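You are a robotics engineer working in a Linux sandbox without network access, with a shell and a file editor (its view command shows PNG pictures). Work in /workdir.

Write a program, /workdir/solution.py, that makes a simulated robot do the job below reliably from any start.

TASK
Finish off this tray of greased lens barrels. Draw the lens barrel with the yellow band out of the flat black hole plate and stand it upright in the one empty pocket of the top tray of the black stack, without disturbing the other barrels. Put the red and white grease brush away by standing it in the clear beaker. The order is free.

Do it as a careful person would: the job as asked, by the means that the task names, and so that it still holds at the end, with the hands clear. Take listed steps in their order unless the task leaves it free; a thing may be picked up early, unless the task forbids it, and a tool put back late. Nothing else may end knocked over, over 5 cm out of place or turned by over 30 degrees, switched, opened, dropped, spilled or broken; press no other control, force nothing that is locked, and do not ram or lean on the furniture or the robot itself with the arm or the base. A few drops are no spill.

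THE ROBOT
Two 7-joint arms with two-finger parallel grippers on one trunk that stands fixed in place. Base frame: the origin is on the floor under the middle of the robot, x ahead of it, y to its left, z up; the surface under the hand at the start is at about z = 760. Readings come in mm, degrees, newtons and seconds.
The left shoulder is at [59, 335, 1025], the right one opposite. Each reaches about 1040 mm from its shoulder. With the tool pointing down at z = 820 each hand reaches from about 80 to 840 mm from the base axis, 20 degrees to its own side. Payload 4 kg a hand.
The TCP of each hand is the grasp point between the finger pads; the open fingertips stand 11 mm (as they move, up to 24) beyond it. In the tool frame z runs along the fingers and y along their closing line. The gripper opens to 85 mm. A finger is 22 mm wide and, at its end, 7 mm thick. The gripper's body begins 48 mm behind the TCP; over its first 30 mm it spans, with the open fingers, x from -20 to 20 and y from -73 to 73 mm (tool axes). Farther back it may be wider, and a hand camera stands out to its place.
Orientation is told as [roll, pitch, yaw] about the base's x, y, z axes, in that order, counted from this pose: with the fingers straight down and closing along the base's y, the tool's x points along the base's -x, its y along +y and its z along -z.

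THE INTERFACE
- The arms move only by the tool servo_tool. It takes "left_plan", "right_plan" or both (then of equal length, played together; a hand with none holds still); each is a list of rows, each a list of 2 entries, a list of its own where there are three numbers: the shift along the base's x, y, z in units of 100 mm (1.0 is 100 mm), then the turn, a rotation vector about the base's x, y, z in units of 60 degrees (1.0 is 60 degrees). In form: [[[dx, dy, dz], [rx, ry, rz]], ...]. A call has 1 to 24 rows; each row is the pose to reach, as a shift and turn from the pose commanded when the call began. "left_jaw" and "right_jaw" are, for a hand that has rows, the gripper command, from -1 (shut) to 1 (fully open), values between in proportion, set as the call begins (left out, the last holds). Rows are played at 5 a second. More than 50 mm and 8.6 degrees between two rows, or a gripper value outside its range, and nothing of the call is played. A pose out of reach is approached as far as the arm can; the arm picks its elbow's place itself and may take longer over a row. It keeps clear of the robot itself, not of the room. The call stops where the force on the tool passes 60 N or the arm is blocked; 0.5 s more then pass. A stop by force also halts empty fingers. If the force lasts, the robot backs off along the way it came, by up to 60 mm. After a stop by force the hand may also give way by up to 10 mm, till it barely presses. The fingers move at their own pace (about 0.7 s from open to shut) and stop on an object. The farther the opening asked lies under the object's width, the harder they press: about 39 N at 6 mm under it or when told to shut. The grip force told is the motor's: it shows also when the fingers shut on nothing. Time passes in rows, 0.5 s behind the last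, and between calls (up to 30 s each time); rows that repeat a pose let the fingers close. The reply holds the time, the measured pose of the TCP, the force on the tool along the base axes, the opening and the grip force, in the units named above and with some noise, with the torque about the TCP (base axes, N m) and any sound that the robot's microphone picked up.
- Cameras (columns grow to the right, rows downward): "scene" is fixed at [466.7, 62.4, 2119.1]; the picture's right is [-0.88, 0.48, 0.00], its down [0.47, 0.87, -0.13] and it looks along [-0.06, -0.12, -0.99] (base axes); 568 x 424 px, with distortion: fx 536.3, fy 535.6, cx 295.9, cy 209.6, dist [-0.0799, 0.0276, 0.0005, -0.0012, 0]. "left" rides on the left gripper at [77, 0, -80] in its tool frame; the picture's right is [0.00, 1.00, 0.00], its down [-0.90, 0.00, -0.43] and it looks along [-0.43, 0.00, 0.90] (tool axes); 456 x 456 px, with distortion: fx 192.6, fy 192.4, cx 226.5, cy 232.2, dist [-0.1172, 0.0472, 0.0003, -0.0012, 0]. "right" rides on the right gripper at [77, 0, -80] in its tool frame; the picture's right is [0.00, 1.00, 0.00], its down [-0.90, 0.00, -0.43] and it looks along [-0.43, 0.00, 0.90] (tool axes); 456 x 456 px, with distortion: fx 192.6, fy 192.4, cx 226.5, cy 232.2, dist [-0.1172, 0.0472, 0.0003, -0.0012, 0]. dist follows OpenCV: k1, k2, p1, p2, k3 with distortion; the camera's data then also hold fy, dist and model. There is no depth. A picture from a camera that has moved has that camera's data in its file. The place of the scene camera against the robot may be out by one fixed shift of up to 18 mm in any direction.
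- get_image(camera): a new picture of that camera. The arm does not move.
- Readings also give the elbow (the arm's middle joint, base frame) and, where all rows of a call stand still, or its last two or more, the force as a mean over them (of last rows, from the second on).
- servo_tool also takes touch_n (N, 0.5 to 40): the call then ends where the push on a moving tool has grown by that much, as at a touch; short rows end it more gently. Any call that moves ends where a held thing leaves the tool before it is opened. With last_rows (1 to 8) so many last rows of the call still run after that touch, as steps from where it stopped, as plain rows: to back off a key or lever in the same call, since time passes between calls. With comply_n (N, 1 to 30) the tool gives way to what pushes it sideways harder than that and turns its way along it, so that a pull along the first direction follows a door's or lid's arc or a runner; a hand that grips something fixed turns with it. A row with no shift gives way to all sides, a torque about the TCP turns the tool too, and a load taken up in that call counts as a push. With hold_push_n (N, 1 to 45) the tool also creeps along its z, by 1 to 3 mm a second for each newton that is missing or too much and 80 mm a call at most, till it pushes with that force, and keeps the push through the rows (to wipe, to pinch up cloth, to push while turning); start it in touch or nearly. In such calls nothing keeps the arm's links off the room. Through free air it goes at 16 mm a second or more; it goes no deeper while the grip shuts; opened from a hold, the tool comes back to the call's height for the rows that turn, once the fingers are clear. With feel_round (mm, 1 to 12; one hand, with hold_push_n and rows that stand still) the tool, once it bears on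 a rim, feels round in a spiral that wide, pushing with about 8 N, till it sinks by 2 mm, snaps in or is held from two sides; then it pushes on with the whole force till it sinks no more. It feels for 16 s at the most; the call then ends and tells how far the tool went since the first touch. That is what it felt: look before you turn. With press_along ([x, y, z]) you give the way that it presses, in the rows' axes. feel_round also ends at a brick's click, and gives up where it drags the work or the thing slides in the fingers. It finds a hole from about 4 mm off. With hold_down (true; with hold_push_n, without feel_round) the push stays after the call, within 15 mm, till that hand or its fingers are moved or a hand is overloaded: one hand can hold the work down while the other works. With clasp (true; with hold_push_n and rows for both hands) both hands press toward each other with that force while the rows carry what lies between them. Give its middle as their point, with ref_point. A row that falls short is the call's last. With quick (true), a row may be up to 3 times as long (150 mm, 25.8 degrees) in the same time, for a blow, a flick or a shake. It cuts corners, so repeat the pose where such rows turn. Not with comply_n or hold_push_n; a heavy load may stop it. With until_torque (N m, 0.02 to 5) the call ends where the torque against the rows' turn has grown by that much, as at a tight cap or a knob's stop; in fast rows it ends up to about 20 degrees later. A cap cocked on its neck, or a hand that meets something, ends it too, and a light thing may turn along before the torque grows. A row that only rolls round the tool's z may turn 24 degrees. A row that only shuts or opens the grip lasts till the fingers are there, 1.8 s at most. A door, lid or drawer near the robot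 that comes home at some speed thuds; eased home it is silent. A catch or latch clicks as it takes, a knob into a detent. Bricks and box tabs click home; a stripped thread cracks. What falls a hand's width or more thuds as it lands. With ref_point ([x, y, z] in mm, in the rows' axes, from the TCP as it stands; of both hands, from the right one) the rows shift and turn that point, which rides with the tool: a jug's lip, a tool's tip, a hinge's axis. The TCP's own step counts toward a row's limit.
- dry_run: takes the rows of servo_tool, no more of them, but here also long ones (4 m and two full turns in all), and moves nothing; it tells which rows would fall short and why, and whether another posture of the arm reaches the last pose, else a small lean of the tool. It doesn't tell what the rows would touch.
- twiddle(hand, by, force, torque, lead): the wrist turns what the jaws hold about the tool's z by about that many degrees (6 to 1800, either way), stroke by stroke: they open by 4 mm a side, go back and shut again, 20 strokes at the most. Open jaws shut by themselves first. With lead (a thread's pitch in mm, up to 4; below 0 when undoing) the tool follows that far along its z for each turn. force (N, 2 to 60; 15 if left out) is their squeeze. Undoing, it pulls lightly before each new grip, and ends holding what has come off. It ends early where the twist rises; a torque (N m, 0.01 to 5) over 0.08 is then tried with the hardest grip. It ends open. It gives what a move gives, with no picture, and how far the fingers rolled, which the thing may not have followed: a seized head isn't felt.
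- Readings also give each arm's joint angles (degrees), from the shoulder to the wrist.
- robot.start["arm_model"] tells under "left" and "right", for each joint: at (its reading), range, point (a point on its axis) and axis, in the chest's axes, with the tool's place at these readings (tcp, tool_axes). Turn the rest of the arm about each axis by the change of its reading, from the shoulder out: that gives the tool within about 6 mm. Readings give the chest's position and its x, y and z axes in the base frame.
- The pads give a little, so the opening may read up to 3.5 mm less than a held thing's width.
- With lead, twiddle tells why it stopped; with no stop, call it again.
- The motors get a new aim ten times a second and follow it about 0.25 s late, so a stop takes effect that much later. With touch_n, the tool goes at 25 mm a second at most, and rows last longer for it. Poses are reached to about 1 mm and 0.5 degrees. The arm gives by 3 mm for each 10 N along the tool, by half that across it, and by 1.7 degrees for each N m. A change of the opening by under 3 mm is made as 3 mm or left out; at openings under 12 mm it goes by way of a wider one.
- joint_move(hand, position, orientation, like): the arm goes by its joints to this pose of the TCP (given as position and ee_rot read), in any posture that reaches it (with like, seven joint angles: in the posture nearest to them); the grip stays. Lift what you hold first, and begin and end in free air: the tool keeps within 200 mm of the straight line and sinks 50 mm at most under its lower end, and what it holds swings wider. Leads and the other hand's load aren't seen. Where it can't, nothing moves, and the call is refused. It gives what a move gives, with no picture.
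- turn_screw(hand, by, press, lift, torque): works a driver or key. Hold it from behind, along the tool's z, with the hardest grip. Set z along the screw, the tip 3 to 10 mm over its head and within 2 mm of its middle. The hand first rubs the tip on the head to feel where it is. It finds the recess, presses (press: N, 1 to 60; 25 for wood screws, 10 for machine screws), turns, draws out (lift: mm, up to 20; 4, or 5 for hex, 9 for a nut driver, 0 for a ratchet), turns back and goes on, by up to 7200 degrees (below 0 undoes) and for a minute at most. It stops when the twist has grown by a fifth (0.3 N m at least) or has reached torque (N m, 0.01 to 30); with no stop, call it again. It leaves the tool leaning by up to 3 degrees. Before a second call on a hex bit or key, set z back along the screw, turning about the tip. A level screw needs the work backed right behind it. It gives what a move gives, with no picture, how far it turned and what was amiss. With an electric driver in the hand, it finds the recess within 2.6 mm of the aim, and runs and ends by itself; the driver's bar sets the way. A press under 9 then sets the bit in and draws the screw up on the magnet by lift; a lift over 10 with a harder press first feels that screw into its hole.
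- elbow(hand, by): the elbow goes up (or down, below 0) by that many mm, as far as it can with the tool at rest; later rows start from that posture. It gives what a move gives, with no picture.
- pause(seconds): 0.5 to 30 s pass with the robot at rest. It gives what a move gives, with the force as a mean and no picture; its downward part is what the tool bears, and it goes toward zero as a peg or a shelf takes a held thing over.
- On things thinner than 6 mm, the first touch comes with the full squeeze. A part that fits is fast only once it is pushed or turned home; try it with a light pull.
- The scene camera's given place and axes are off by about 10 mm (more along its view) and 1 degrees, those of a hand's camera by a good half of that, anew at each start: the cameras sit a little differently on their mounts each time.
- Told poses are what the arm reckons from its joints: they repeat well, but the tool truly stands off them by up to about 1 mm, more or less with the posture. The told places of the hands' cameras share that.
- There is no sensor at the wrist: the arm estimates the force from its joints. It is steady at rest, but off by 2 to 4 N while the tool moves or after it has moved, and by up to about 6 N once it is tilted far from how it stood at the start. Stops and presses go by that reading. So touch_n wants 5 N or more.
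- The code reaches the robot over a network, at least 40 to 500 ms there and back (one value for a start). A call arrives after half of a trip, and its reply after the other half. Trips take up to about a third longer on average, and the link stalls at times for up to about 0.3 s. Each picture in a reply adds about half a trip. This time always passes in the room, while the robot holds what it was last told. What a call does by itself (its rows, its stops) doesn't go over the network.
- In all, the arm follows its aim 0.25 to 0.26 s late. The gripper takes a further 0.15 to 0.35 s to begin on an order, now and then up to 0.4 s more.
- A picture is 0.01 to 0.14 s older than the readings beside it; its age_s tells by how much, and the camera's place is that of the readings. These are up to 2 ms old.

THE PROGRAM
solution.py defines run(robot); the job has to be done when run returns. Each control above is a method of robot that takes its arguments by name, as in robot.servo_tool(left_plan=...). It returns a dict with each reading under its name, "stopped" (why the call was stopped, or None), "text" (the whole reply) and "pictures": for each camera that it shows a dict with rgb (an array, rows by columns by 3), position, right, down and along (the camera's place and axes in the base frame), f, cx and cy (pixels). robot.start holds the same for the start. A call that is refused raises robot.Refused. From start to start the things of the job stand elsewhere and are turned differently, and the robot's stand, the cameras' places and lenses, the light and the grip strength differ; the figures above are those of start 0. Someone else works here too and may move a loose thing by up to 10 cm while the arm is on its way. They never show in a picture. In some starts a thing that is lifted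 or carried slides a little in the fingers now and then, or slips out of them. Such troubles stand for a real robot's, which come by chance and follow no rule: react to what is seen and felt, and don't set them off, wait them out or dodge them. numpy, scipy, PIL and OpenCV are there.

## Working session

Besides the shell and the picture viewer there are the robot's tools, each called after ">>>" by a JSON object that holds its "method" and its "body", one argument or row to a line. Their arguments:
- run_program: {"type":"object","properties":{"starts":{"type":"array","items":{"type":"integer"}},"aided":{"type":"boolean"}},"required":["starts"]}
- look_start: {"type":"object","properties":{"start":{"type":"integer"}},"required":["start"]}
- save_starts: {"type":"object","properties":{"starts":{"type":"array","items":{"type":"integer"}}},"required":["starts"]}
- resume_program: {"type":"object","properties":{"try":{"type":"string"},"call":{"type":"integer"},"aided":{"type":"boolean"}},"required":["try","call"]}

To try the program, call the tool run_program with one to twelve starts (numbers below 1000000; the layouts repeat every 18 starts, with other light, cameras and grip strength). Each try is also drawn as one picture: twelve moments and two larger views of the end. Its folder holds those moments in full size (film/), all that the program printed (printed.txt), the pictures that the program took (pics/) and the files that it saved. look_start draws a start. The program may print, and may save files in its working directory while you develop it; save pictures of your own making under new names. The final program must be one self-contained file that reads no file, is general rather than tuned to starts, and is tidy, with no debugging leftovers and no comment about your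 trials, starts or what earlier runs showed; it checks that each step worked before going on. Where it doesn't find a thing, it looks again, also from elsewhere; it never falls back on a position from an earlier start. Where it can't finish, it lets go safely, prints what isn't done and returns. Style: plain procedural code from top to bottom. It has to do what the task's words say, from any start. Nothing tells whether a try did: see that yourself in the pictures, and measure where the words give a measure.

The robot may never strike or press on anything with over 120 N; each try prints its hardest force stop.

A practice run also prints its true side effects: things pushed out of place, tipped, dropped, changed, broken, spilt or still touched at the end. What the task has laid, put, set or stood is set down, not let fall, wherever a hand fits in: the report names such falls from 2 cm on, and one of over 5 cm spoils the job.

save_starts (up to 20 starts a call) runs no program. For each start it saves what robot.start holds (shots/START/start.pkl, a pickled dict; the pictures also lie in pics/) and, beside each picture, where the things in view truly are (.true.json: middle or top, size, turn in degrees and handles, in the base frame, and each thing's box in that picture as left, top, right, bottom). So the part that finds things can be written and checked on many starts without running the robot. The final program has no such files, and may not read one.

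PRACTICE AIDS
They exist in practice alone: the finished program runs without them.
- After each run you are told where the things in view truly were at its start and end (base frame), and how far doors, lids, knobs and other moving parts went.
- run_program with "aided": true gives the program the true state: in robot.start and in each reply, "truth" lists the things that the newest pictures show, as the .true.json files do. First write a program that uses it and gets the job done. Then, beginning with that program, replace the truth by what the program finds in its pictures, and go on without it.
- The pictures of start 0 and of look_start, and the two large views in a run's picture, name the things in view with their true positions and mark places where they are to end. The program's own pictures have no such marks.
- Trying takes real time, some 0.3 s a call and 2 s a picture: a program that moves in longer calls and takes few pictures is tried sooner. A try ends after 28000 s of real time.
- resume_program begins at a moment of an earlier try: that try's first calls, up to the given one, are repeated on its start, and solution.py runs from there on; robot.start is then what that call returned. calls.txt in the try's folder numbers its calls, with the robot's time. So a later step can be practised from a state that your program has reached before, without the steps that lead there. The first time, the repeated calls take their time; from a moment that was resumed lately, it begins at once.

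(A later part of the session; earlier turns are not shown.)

View /workdir/v/scene0.png

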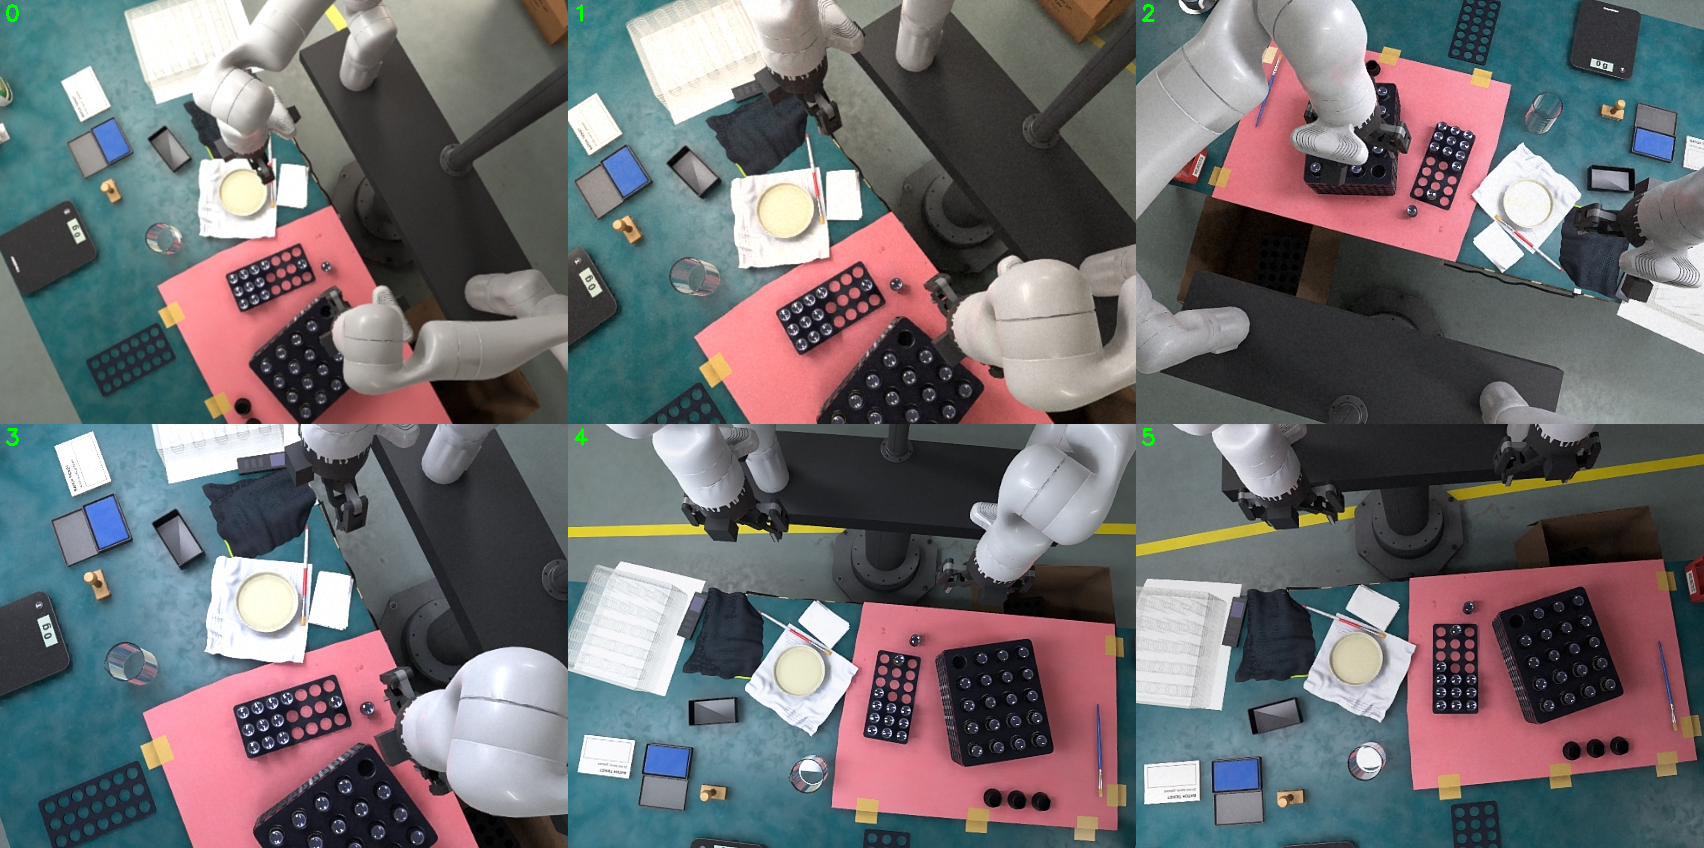

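View /workdir/v/scene1.png

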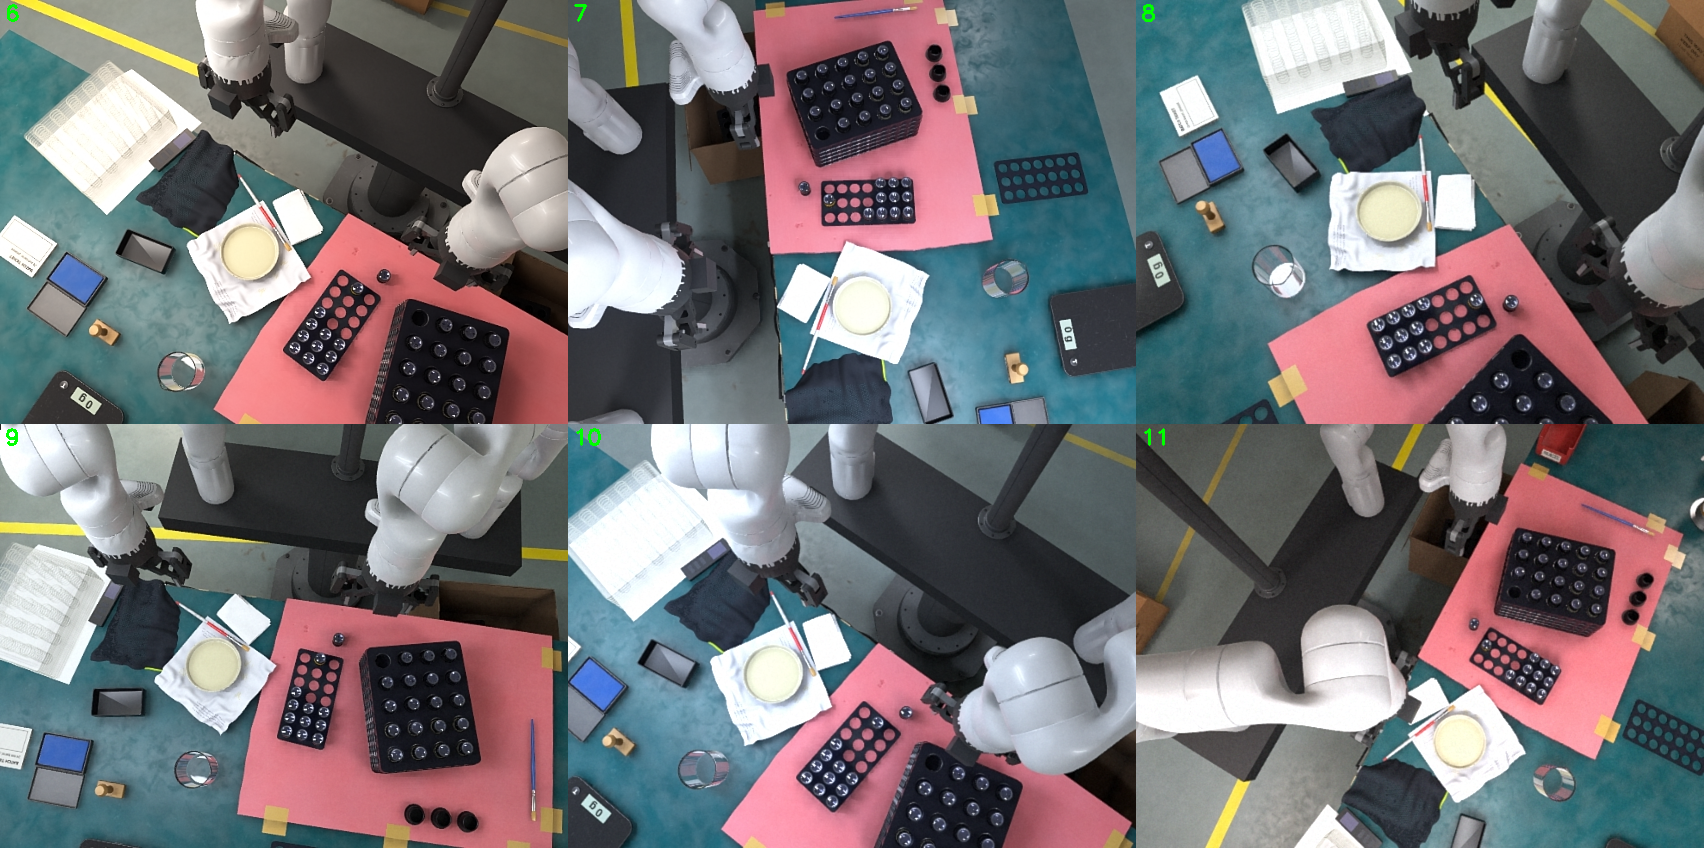

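View /workdir/v/scene2.png

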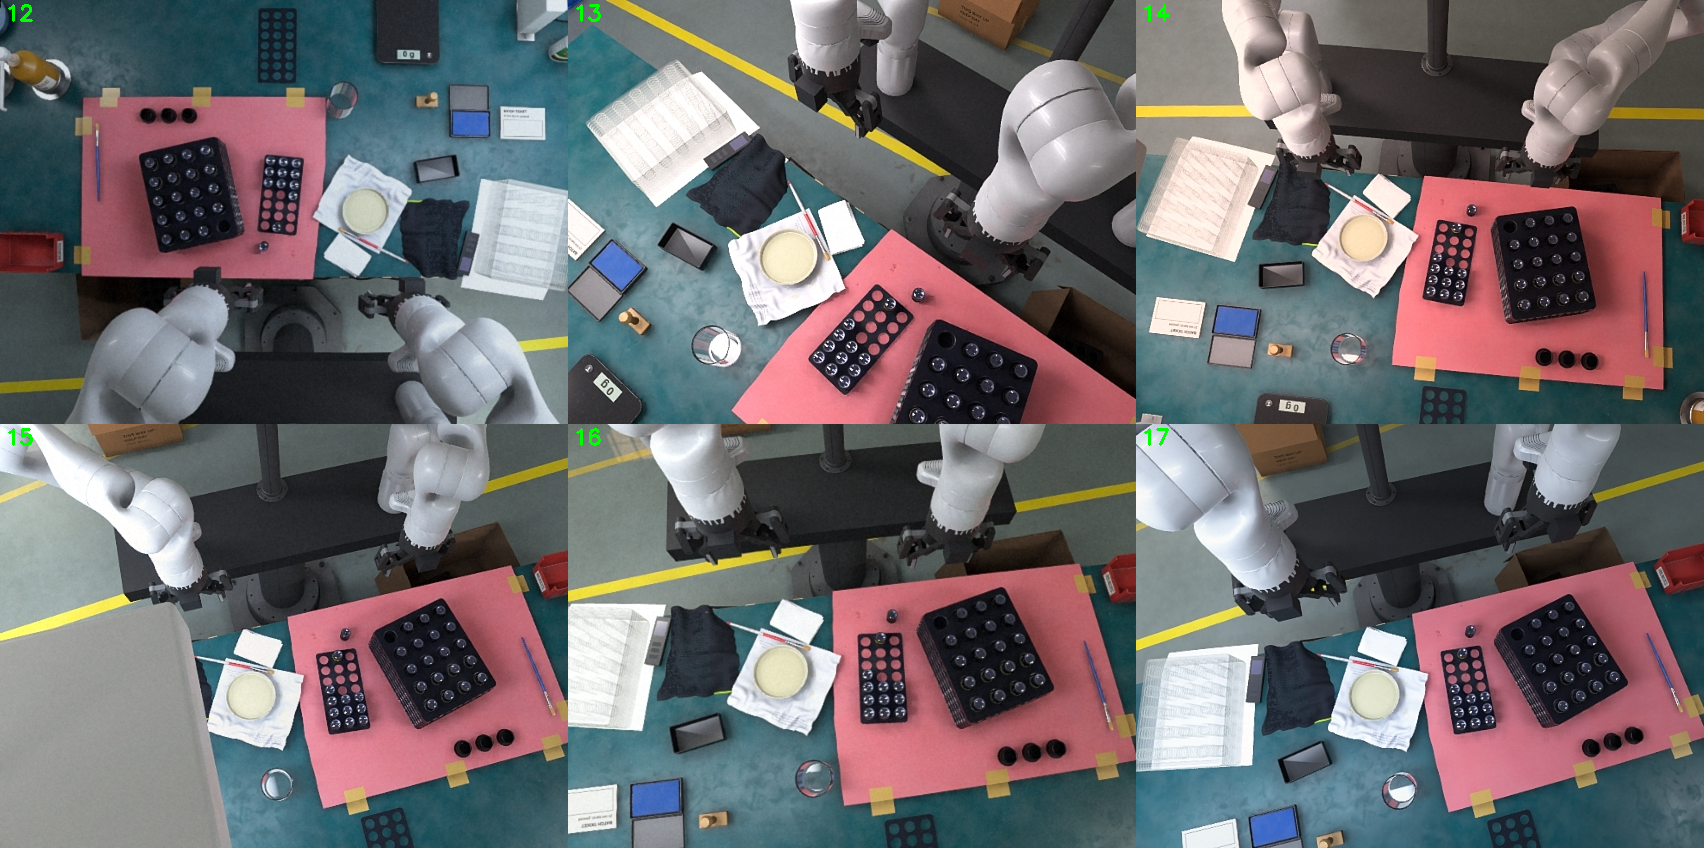

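View /workdir/v/left0.png

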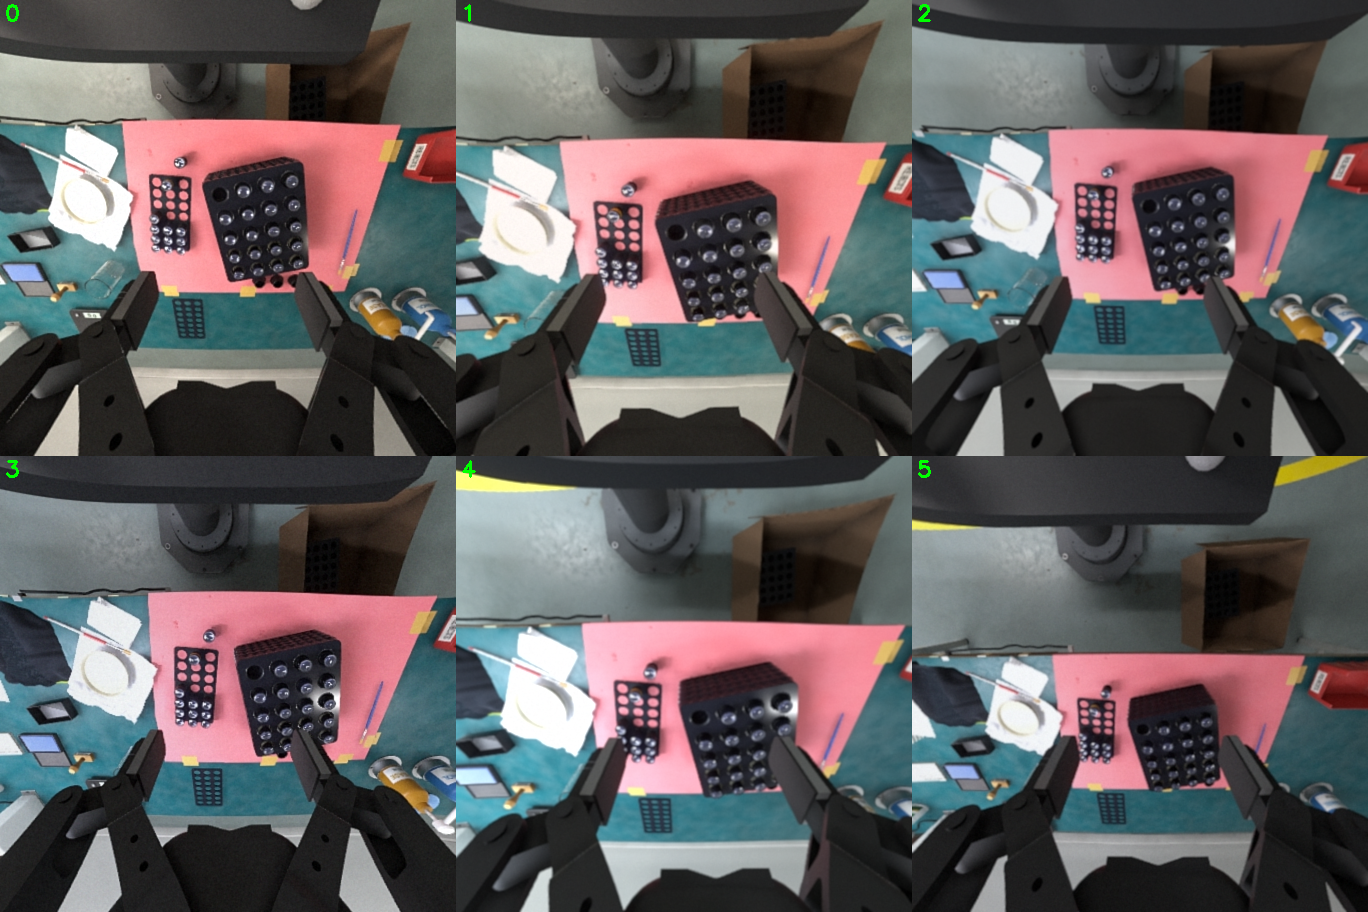

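View /workdir/v/right0.png

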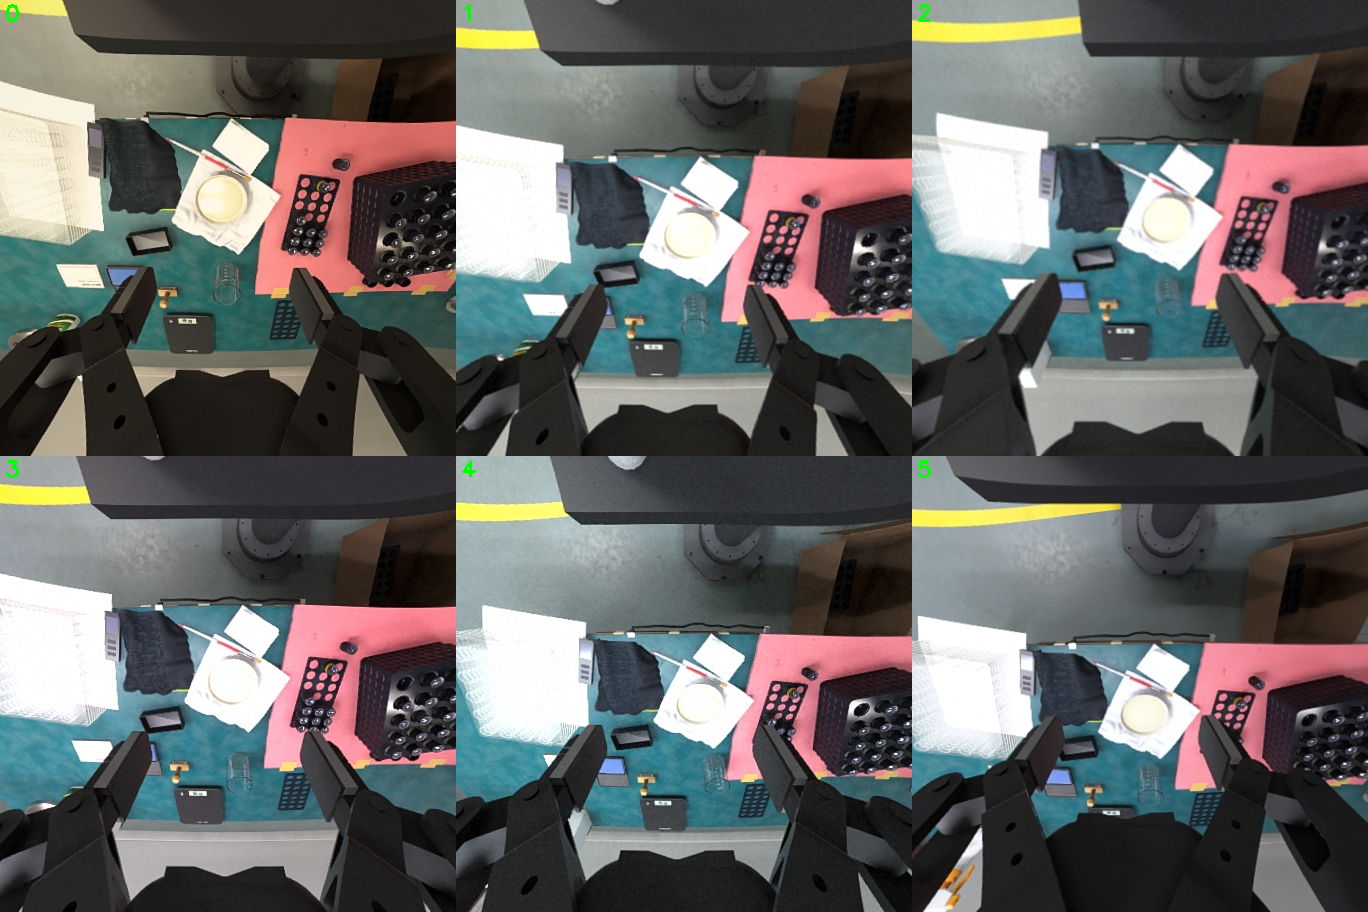

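```bash
cd /workdir; cat > cams.py <<'E'
import pickle,numpy as np
from scipy.spatial.transform import Rotation as Rot
R0=np.diag([-1.,1,-1])
np.set_printoptions(precision=2,suppress=True,linewidth=200)
for s in range(18):
    st=pickle.load(open(f'shots/{s}/start.pkl','rb'))
    for h in ['left','right']:
        p=st['pictures'][h]
        R=Rot.from_euler('xyz',st[h+'_ee_rot'],degrees=True).as_matrix()@R0
        print(s,h,R.T@(p['position']-np.array(st[h+'_position'])),R.T@p['along'],R.T@p['right'],p['f'],p['cx'],p['cy'],p['dist'],p['rgb'].shape, st[h+'_ee_rot'])
    p=st['pictures']['scene'];print('     scene',p['f'],p['rgb'].shape,p['along'])
E
python3 cams.py
```

```text
0 left [ 76.4    0.03 -80.2 ] [-0.43  0.    0.9 ] [ 0.  1. -0.] 192.6 226.5 232.2 [-0.12  0.05  0.   -0.    0.  ] (456, 456, 3) [-0.1, 0.0, -0.1]
0 right [ 77.1   -0.23 -79.9 ] [-0.43 -0.    0.9 ] [0. 1. 0.] 192.6 226.5 232.2 [-0.12  0.05  0.   -0.    0.  ] (456, 456, 3) [0.0, 0.0, -0.1]
     scene 536.3 (424, 568, 3) [-0.06 -0.12 -0.99]
1 left [ 76.6   -0.33 -80.2 ] [-0.43  0.    0.9 ] [0. 1. 0.] 192.6 226.5 232.2 [-0.12  0.05  0.   -0.    0.  ] (456, 456, 3) [0.0, 0.0, -0.1]
1 right [ 77.24  -0.26 -79.57] [-0.43 -0.    0.9 ] [0. 1. 0.] 192.6 226.5 232.2 [-0.12  0.05  0.   -0.    0.  ] (456, 456, 3) [0.1, 0.1, 0.0]
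     scene 460.7 (424, 568, 3) [-0.13 -0.18 -0.97]
2 left [ 77.5   -0.44 -80.3 ] [-0.43 -0.    0.9 ] [0. 1. 0.] 192.6 226.5 232.2 [-0.12  0.05  0.   -0.    0.  ] (456, 456, 3) [-0.1, 0.0, 0.0]
2 right [ 76.72   0.04 -79.67] [-0.43 -0.    0.9 ] [0. 1. 0.] 192.6 226.5 232.2 [-0.12  0.05  0.   -0.    0.  ] (456, 456, 3) [0.1, -0.2, 0.0]
     scene 412.0 (424, 568, 3) [ 0.19  0.05 -0.98]
3 left [ 76.8   0.2 -80.5] [-0.43  0.    0.9 ] [ 0.  1. -0.] 192.6 226.5 232.2 [-0.12  0.05  0.   -0.    0.  ] (456, 456, 3) [0.0, 0.0, 0.0]
3 right [ 76.66  -0.33 -79.83] [-0.43  0.    0.9 ] [ 0.  1. -0.] 192.6 226.5 232.2 [-0.12  0.05  0.   -0.    0.  ] (456, 456, 3) [0.0, -0.1, -0.1]
     scene 519.2 (424, 568, 3) [-0.08 -0.17 -0.98]
4 left [ 76.7   0.3 -80.4] [-0.43 -0.    0.9 ] [-0.  1.  0.] 192.6 226.5 232.2 [-0.12  0.05  0.   -0.    0.  ] (456, 456, 3) [0.0, 0.0, 0.0]
4 right [ 76.26  -0.28 -79.43] [-0.43  0.    0.9 ] [ 0.  1. -0.] 192.6 226.5 232.2 [-0.12  0.05  0.   -0.    0.  ] (456, 456, 3) [-0.2, -0.1, 0.0]
     scene 412.9 (424, 568, 3) [-0.18 -0.02 -0.98]
5 left [ 77.5  -0.3 -80.1] [-0.43 -0.    0.9 ] [-0.  1.  0.] 192.6 226.5 232.2 [-0.12  0.05  0.   -0.    0.  ] (456, 456, 3) [0.0, 0.0, 0.0]
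5 right [ 77.94   0.2  -79.46] [-0.43 -0.    0.9 ] [-0.  1.  0.] 192.6 226.5 232.2 [-0.12  0.05  0.   -0.    0.  ] (456, 456, 3) [0.0, 0.1, 0.0]
     scene 434.2 (424, 568, 3) [-0.17  0.01 -0.98]
6 left [ 76.5    0.33 -80.3 ] [-0.43  0.    0.9 ] [ 0.  1. -0.] 192.6 226.5 232.2 [-0.12  0.05  0.   -0.    0.  ] (456, 456, 3) [-0.1, 0.0, -0.1]
6 right [ 76.7   -0.32 -79.7 ] [-0.43  0.    0.9 ] [0. 1. 0.] 192.6 226.5 232.2 [-0.12  0.05  0.   -0.    0.  ] (456, 456, 3) [0.3, 0.0, -0.1]
     scene 485.7 (424, 568, 3) [-0.27 -0.16 -0.95]
7 left [ 77.2    0.03 -80.5 ] [-0.43  0.    0.9 ] [-0.  1. -0.] 192.6 226.5 232.2 [-0.12  0.05  0.   -0.    0.  ] (456, 456, 3) [0.0, 0.0, 0.1]
7 right [ 76.8   0.1 -79.7] [-0.43  0.    0.9 ] [ 0.  1. -0.] 192.6 226.5 232.2 [-0.12  0.05  0.   -0.    0.  ] (456, 456, 3) [0.0, 0.0, 0.0]
     scene 477.9 (424, 568, 3) [ 0.03  0.26 -0.96]
8 left [ 76.8    0.47 -80.3 ] [-0.43 -0.    0.9 ] [0. 1. 0.] 192.6 226.5 232.2 [-0.12  0.05  0.   -0.    0.  ] (456, 456, 3) [0.0, 0.0, -0.1]
8 right [ 76.7   0.3 -79.6] [-0.43 -0.    0.9 ] [0. 1. 0.] 192.6 226.5 232.2 [-0.12  0.05  0.   -0.    0.  ] (456, 456, 3) [0.0, 0.0, 0.0]
     scene 536.3 (424, 568, 3) [-0.2  -0.34 -0.92]
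9 left [ 77.1  -0.5 -80.5] [-0.43 -0.    0.9 ] [0. 1. 0.] 192.6 226.5 232.2 [-0.12  0.05  0.   -0.    0.  ] (456, 456, 3) [0.0, 0.0, 0.0]
9 right [ 77.2   0.2 -79.5] [-0.43 -0.    0.9 ] [0. 1. 0.] 192.6 226.5 232.2 [-0.12  0.05  0.   -0.    0.  ] (456, 456, 3) [0.0, 0.0, 0.0]
     scene 452.7 (424, 568, 3) [-0.3  -0.04 -0.95]
10 left [ 76.84  -0.47 -80.17] [-0.43  0.    0.9 ] [-0.  1. -0.] 192.6 226.5 232.2 [-0.12  0.05  0.   -0.    0.  ] (456, 456, 3) [0.0, 0.1, 0.1]
10 right [ 77.   -0.2 -79.6] [-0.43  0.    0.9 ] [ 0.  1. -0.] 192.6 226.5 232.2 [-0.12  0.05  0.   -0.    0.  ] (456, 456, 3) [0.0, 0.0, 0.0]
     scene 488.0 (424, 568, 3) [-0.2  -0.14 -0.97]
11 left [ 76.6   0.  -79.9] [-0.43 -0.    0.9 ] [-0.  1.  0.] 192.6 226.5 232.2 [-0.12  0.05  0.   -0.    0.  ] (456, 456, 3) [0.0, 0.0, 0.0]
11 right [ 76.9   0.2 -79.8] [-0.43 -0.    0.9 ] [-0.  1.  0.] 192.6 226.5 232.2 [-0.12  0.05  0.   -0.    0.  ] (456, 456, 3) [0.0, 0.0, 0.0]
     scene 412.4 (424, 568, 3) [-0.11  0.21 -0.97]
12 left [ 77.3   0.  -80.2] [-0.43  0.    0.9 ] [ 0.  1. -0.] 192.6 226.5 232.2 [-0.12  0.05  0.   -0.    0.  ] (456, 456, 3) [0.0, 0.0, 0.0]
12 right [ 77.1   0.2 -79.7] [-0.43  0.    0.9 ] [ 0.  1. -0.] 192.6 226.5 232.2 [-0.12  0.05  0.   -0.    0.  ] (456, 456, 3) [0.1, 0.0, -0.1]
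     scene 381.7 (424, 568, 3) [-0.02 -0.02 -1.  ]
13 left [ 76.7   0.2 -80.4] [-0.43 -0.    0.9 ] [-0.  1.  0.] 192.6 226.5 232.2 [-0.12  0.05  0.   -0.    0.  ] (456, 456, 3) [0.0, 0.0, 0.0]
13 right [ 76.7   0.1 -79.9] [-0.43 -0.    0.9 ] [-0.  1.  0.] 192.6 226.5 232.2 [-0.12  0.05  0.   -0.    0.  ] (456, 456, 3) [0.0, 0.0, 0.0]
     scene 475.8 (424, 568, 3) [-0.28 -0.21 -0.94]
14 left [ 76.66  -0.4  -80.43] [-0.43 -0.    0.9 ] [-0.  1.  0.] 192.6 226.5 232.2 [-0.12  0.05  0.   -0.    0.  ] (456, 456, 3) [0.0, -0.1, 0.0]
14 right [ 77.32  -0.3  -79.77] [-0.43 -0.    0.9 ] [-0.  1.  0.] 192.6 226.5 232.2 [-0.12  0.05  0.   -0.    0.  ] (456, 456, 3) [0.0, -0.2, 0.0]
     scene 536.3 (424, 568, 3) [-0.27 -0.03 -0.96]
15 left [ 76.54   0.03 -79.97] [-0.43  0.    0.9 ] [-0.  1. -0.] 192.6 226.5 232.2 [-0.12  0.05  0.   -0.    0.  ] (456, 456, 3) [0.0, 0.1, 0.1]
15 right [ 76.7   -0.27 -79.7 ] [-0.43  0.    0.9 ] [-0.  1. -0.] 192.6 226.5 232.2 [-0.12  0.05  0.   -0.    0.  ] (456, 456, 3) [0.0, 0.0, 0.1]
     scene 536.3 (424, 568, 3) [-0.3   0.08 -0.95]
16 left [ 76.6  -0.4 -80.3] [-0.43  0.    0.9 ] [-0.  1. -0.] 192.6 226.5 232.2 [-0.12  0.05  0.   -0.    0.  ] (456, 456, 3) [0.0, 0.0, 0.0]
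16 right [ 77.1   -0.23 -79.8 ] [-0.43 -0.    0.9 ] [-0.  1.  0.] 192.6 226.5 232.2 [-0.12  0.05  0.   -0.    0.  ] (456, 456, 3) [0.0, 0.0, -0.1]
     scene 432.7 (424, 568, 3) [-0.3   0.04 -0.95]
17 left [ 76.5  -0.8 -80.1] [-0.43  0.    0.9 ] [ 0.  1. -0.] 192.6 226.5 232.2 [-0.12  0.05  0.   -0.    0.  ] (456, 456, 3) [0.0, 0.0, 0.0]
17 right [ 77.1   0.  -79.8] [-0.43  0.    0.9 ] [-0.  1. -0.] 192.6 226.5 232.2 [-0.12  0.05  0.   -0.    0.  ] (456, 456, 3) [0.0, 0.0, 0.0]
     scene 388.8 (424, 568, 3) [-0.28  0.07 -0.96]
```

>>> {"method": "look_start", "body": {
  "start": 21
}}

```text
time_s: 0.0
left_position: [434.0, 151.7, 1105.9]
left_ee_rot: [0.0, 0.0, -0.1]
left_wrist_force: [0.0, 0.0, 0.0]
left_ft_torque: [0.0, 0.0, 0.0]
left_finger_gap: 85.3
left_grasp_force: 0.0
left_joint angles: [0.5, 16.9, -34.8, 78.6, 9.6, 87.4, 145.5]
left_elbow: [179.2, 335.0, 1428.1]
right_position: [419.9, -187.4, 1133.8]
right_ee_rot: [0.1, -0.1, 0.0]
right_wrist_force: [0.0, 0.0, 0.0]
right_ft_torque: [0.0, 0.0, 0.0]
right_finger_gap: 85.3
right_grasp_force: 0.0
right_joint angles: [-15.2, 15.2, -49.7, 78.2, 11.5, 91.7, 146.9]
right_elbow: [160.0, -365.0, 1432.0]
chest position: [0.0, -0.1, 1024.7]
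chest axes: [[1.0, -0.0002, 0.0], [0.0002, 1.0, 0.0], [0.0, 0.0, 1.0]]
pictures: runs/002_start21/pics/000_scene.png, runs/002_start21/pics/000_right.png, runs/002_start21/pics/000_left.png
```

```bash
cd /workdir; cat > base.py <<'E'
import numpy as np, cv2, pickle, time
from scipy.spatial.transform import Rotation as Rot
np.set_printoptions(precision=1, suppress=True, linewidth=200)
DOWN = np.diag([-1.0, 1.0, -1.0])
S = {}
LOG = []
def pose(hand, r=None):
    r = r or S['r']
    return np.array(r[hand + '_position'], float), Rot.from_euler('xyz', r[hand + '_ee_rot'], degrees=True).as_matrix() @ DOWN
def ori(yaw=0, pitch=0, roll=0):
    return Rot.from_euler('xyz', [roll, pitch, yaw], degrees=True).as_matrix() @ DOWN
def move(robot, hand, p, R=None, gap=None, step=40, hold=1, **kw):
    p0, R0 = pose(hand)
    R = R0 if R is None else R
    d = np.array(p, float) - p0
    w = Rot.from_matrix(R @ R0.T).as_rotvec(degrees=True)
    n = int(max(1, np.ceil(np.linalg.norm(d) / step), np.ceil(np.linalg.norm(w) / 8)))
    rows = [[list(d * (i + 1) / n / 100), list(w * (i + 1) / n / 60)] for i in range(n)]
    rows += [rows[-1]] * min(hold, 24 - n)
    a = {hand + '_plan': rows}
    if gap is not None: a[hand + '_jaw'] = gap / 42.5 - 1
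    S['r'] = r = robot.servo_tool(**a, **kw)
    print('move', hand, np.array(p), '->', r[hand + '_position'], r[hand + '_ee_rot'], 'F', r[hand + '_wrist_force'], 'gap', r[hand + '_finger_gap'], r[hand + '_grasp_force'], r['stopped'], 't', r['time_s'], list(r.get('pictures', {})))
    return r
def snap(robot, cam, tag=''):
    r = robot.get_image(camera=cam)
    LOG.append((tag, cam, r))
    pickle.dump(LOG, open('log.pkl', 'wb'))
    return r
def truth(name):
    return S['T'].get(name)
def take(r):
    t = r.get('truth')
    for x in (t['things'] if isinstance(t, dict) else t or []):
        S.setdefault('T', {})[x['name']] = x
E
cat base.py > solution.py; cat >> solution.py <<'E'
def run(robot):
    S['r'] = robot.start
    print(robot.start['truth'])
    take(robot.start)
    b = np.array(truth('sample lens barrel')['centre']); k = np.array(truth('front right pocket')['top'])
    br = np.array(truth('grease brush')['centre']); be = np.array(truth('beaker')['top'])
    r = move(robot, 'left', [b[0]+40, b[1], 950]); print(r['text']); 
    r = snap(robot, 'left'); print(r['text']); print(r.keys())
    move(robot, 'left', [b[0]+20, b[1], 860]); snap(robot, 'left')
    move(robot, 'left', [b[0], b[1], 835]); snap(robot, 'left')
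    move(robot, 'left', [b[0]-40, b[1], 850], ori(0,-30)); snap(robot, 'left')
    move(robot, 'left', [b[0], b[1], 960], ori(0))
    move(robot, 'left', [k[0]+40, k[1], 960]); snap(robot, 'left')
    move(robot, 'left', [k[0], k[1], 920]); snap(robot, 'left')
    move(robot, 'left', [400, 300, 1100])
    move(robot, 'right', [br[0]+60, br[1], 950]); snap(robot, 'right')
    move(robot, 'right', [br[0]+40, br[1], 830]); snap(robot, 'right')
    move(robot, 'right', [br[0], br[1], 830], ori(65)); snap(robot, 'right')
    move(robot, 'right', [be[0]-50, be[1], 980], ori(0)); snap(robot, 'right')
    move(robot, 'right', [be[0]+30, be[1], 900], ori(0)); snap(robot, 'right')
    move(robot, 'right', [be[0]-90, be[1], 880], ori(0,-30)); snap(robot, 'right')
    snap(robot, 'scene')
E
```

```text
(no output)
```

>>> {"method": "run_program", "body": {
  "starts": [1],
  "aided": true
}}

```text
start 1: the program ran to its end; ended at 32 s after 27 calls; force stops 0; side effects: none; picture: runs/003_start1/film.png
truly, at the start (base frame, mm): sample lens barrel middle [484.0, 44.0, 790.0], turned -90.0 degrees; front right pocket top [488.0, 167.0, 854.0], turned -77.0 degrees; grease brush middle [434.0, -211.0, 764.0], turned 65.0 degrees; beaker top [750.0, -170.0, 764.0], turned -90.0 degrees; lens barrel middle [478.0, 211.0, 872.0], turned -90.0 degrees; lens barrel middle [468.0, 255.0, 872.0], turned -90.0 degrees; lens barrel middle [533.0, 178.0, 872.0], turned -90.0 degrees; lens barrel middle [523.0, 222.0, 872.0], turned -90.0 degrees; lens barrel middle [513.0, 265.0, 872.0], turned -90.0 degrees; lens barrel middle [458.0, 299.0, 872.0], turned -90.0 degrees; lens barrel middle [578.0, 188.0, 872.0], turned -90.0 degrees; lens barrel middle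 [568.0, 232.0, 872.0], turned -90.0 degrees; lens barrel middle [503.0, 309.0, 872.0], turned -90.0 degrees; lens barrel middle [558.0, 276.0, 872.0], turned -90.0 degrees; top blister tray middle [562.0, 253.0, 862.0], turned -77.0 degrees; lens barrel middle [548.0, 320.0, 872.0], turned -90.0 degrees
truly, at the end (base frame, mm): sample lens barrel middle [484.0, 44.0, 790.0], turned -90.0 degrees; front right pocket top [488.0, 167.0, 854.0], turned -77.0 degrees; grease brush middle [434.0, -211.0, 764.0], turned 65.0 degrees; beaker top [750.0, -170.0, 764.0], turned -90.0 degrees; lab beaker middle [750.0, -168.0, 807.0], turned -90.0 degrees; white wrapping paper middle [547.0, -180.0, 768.0], its own corners [[510.0, -48.0, 788.0], [412.0, -227.0, 760.0], [582.0, -310.0, 772.0], [675.0, -141.0, 781.0]], 96% lying open; grease dish middle [527.0, -186.0, 773.0], turned -90.0 degrees; lens barrel middle [647.0, -4.0, 790.0], turned 110.0 degrees; lens barrel middle [619.0, -2.0, 790.0], turned 87.0 degrees; lens barrel middle [592.0, 1.0, 790.0], turned -127.0 degrees; lens barrel middle [564.0, 3.0, 790.0], turned -6.0 degrees; lens barrel middle [650.0, 29.0, 790.0], turned -68.0 degrees; lens barrel middle [623.0, 31.0, 790.0], turned 51.0 degrees; lens barrel middle [595.0, 34.0, 790.0], turned -99.0 degrees; black parts box middle [640.0, -375.0, 775.0], turned -80.0 degrees; lens barrel middle [458.0, 299.0, 872.0], turned -90.0 degrees
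truly, parts that move: loupe case lid turns from 0 (shut) to 100 (open) degrees: -0 at the start, -0 to -0 on the way, -0 at the end
op_z': [854.0, 890.0]}]
move left [524.  44. 950.] -> [523.9, 43.6, 949.5] [0.0, 0.1, -0.1] F [0.4, 0.2, 0.5] gap 85.3 0.0 None t 2.0 []
time_s: 2.0
left_position: [523.9, 43.6, 949.5]
left_ee_rot: [0.0, 0.1, -0.1]
left_wrist_force: [0.4, 0.2, 0.5]
left_ft_torque: [-0.16, 0.07, -0.02]
left_finger_gap: 85.3
left_grasp_force: 0.0
left_joint angles: [16.8, 39.5, -28.0, 72.4, 18.2, 72.6, 135.3]
left_elbow: [315.8, 259.0, 1352.1]
right_position: [409.8, -207.2, 1106.4]
right_ee_rot: [0.1, 0.1, 0.0]
right_wrist_force: [0.2, -0.3, 0.2]
right_ft_torque: [0.02, 0.07, -0.02]
right_finger_gap: 85.3
right_grasp_force: 0.2
right_joint angles: [-31.1, 18.8, -69.4, 85.3, 17.4, 88.0, 142.2]
right_elbow: [165.9, -405.0, 1424.9]
left joints allow a turn about the tool's z of: [60.0, -360.0]
chest position: [-0.1, 0.0, 1024.7]
chest axes: [[1.0, -0.0001, 0.0], [0.0001, 1.0, 0.0], [0.0, 0.0, 1.0]]
taken
dict_keys(['stopped', 'text', 'taken', 'truth', 'pictures'])
move left [504.  44. 860.] -> [504.1, 44.3, 860.1] [0.0, 0.1, -0.1] F [1.2, 0.2, 1.4] gap 85.3 0.0 None t 3.9 []
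move left [484.  44. 835.] -> [483.5, 44.2, 836.2] [0.0, 0.0, -0.1] F [-0.5, -1.9, 0.7] gap 85.3 0.1 None t 5.3 []
move left [444.  44. 850.] -> [444.5, 43.7, 849.2] [-0.3, -29.9, 0.3] F [1.5, -0.1, -0.8] gap 85.3 0.0 None t 7.7 []
move left [484.  44. 960.] -> [483.5, 44.4, 960.0] [0.1, -0.1, -0.3] F [0.5, -0.2, 0.3] gap 85.3 0.0 None t 10.2 []
move left [528. 167. 960.] -> [528.5, 167.4, 959.9] [0.1, -0.1, -0.3] F [-0.2, -2.3, 0.4] gap 85.3 0.1 None t 11.9 []
move left [488. 167. 920.] -> [487.3, 166.3, 919.8] [0.2, -0.2, -0.3] F [0.0, -2.0, 0.6] gap 85.3 0.1 None t 13.5 []
move left [ 400  300 1100] -> [399.9, 300.1, 1100.7] [0.1, -0.2, -0.3] F [-0.5, -2.1, -2.1] gap 85.3 0.1 None t 16.2 []
move right [ 494. -211.  950.] -> [493.7, -210.9, 949.4] [0.0, 0.2, 0.0] F [1.4, 0.1, 1.4] gap 85.3 0.0 None t 18.1 []
move right [ 474. -211.  830.] -> [473.7, -210.4, 830.5] [0.0, 0.2, 0.0] F [2.1, -0.4, 0.1] gap 85.3 0.1 None t 20.4 []
move right [ 434. -211.  830.] -> [435.0, -211.6, 830.1] [0.3, -0.1, 65.2] F [1.1, 0.2, 0.1] gap 85.3 0.1 None t 23.5 []
move right [ 700. -170.  980.] -> [699.2, -169.2, 980.1] [-0.4, 0.1, 0.0] F [-0.6, 0.0, 0.2] gap 85.3 0.1 None t 26.6 []
move right [ 780. -170.  900.] -> [744.8, -170.8, 933.4] [0.1, -0.2, 0.0] F [0.5, 0.2, 1.1] gap 85.3 0.0 None t 28.3 []
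move right [ 660. -170.  880.] -> [660.2, -169.9, 879.6] [-0.2, -30.3, -0.1] F [-0.8, 2.8, -1.5] gap 85.3 0.1 None t 31.6 []
```

```bash
cd /workdir; ls -R runs/003_start1 | head -60; cat runs/003_start1/calls.txt | cut -c1-200 | head -8; cat > sheet.py <<'E'
import pickle,cv2,numpy as np,sys,glob
# usage: sheet.py rundir out scale cols idx...
d,out,sc,cols=sys.argv[1],sys.argv[2],float(sys.argv[3]),int(sys.argv[4])
fs=sorted(glob.glob(d+'/pics/*.png'))
idx=[int(i) for i in sys.argv[5:]] or range(len(fs))
ims=[]
for i in idx:
    im=cv2.imread(fs[i]); im=cv2.resize(im,None,fx=sc,fy=sc,interpolation=cv2.INTER_CUBIC if sc>1 else cv2.INTER_AREA)
    cv2.putText(im,f'{i}:'+fs[i].split('/')[-1][:-4],(5,20),0,0.6,(0,255,0),2); ims.append(im)
h=max(i.shape[0] for i in ims);w=max(i.shape[1] for i in ims)
ims=[cv2.copyMakeBorder(i,0,h-i.shape[0],0,w-i.shape[1],0) for i in ims]
while len(ims)%cols: ims.append(np.zeros_like(ims[0]))
cv2.imwrite(out,np.vstack([np.hstack(ims[i:i+cols]) for i in range(0,len(ims),cols)]))
print(len(fs))
E
```

```text
runs/003_start1:
calls.txt
film
film.png
log.pkl
pics
printed.txt
solution.py

runs/003_start1/film:
00_0s.png
01_5s.png
02_5s.png
03_12s.png
04_18s.png
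05_18s.png
06_23s.png
07_23s.png
08_28s.png
09_32s.png
10_32s.png
11_32s.png

runs/003_start1/pics:
000_left.json
000_left.png
000_right.json
000_right.png
000_scene.json
000_scene.png
002_left.json
002_left.png
004_left.json
004_left.png
007_left.json
007_left.png
009_left.json
009_left.png
013_left.json
013_left.png
015_left.json
015_left.png
019_right.json
019_right.png
021_right.json
021_right.png
024_right.json
024_right.png
026_right.json
026_right.png
028_right.json
028_right.png
031_right.json
031_right.png
032_scene.json
032_scene.png
1 2.0 s servo_tool
2 2.3 s get_image
3 3.9 s servo_tool
4 4.1 s get_image
5 5.3 s servo_tool
6 5.6 s get_image
7 7.7 s servo_tool
8 8.0 s get_image
```

```bash
cd /workdir; python3 sheet.py runs/003_start1 v/a.png 1.7 2 4 5 6 8; python3 sheet.py runs/003_start1 v/b.png 1.4 3 9 10 11 12 13 14
```

```text
16
16
```

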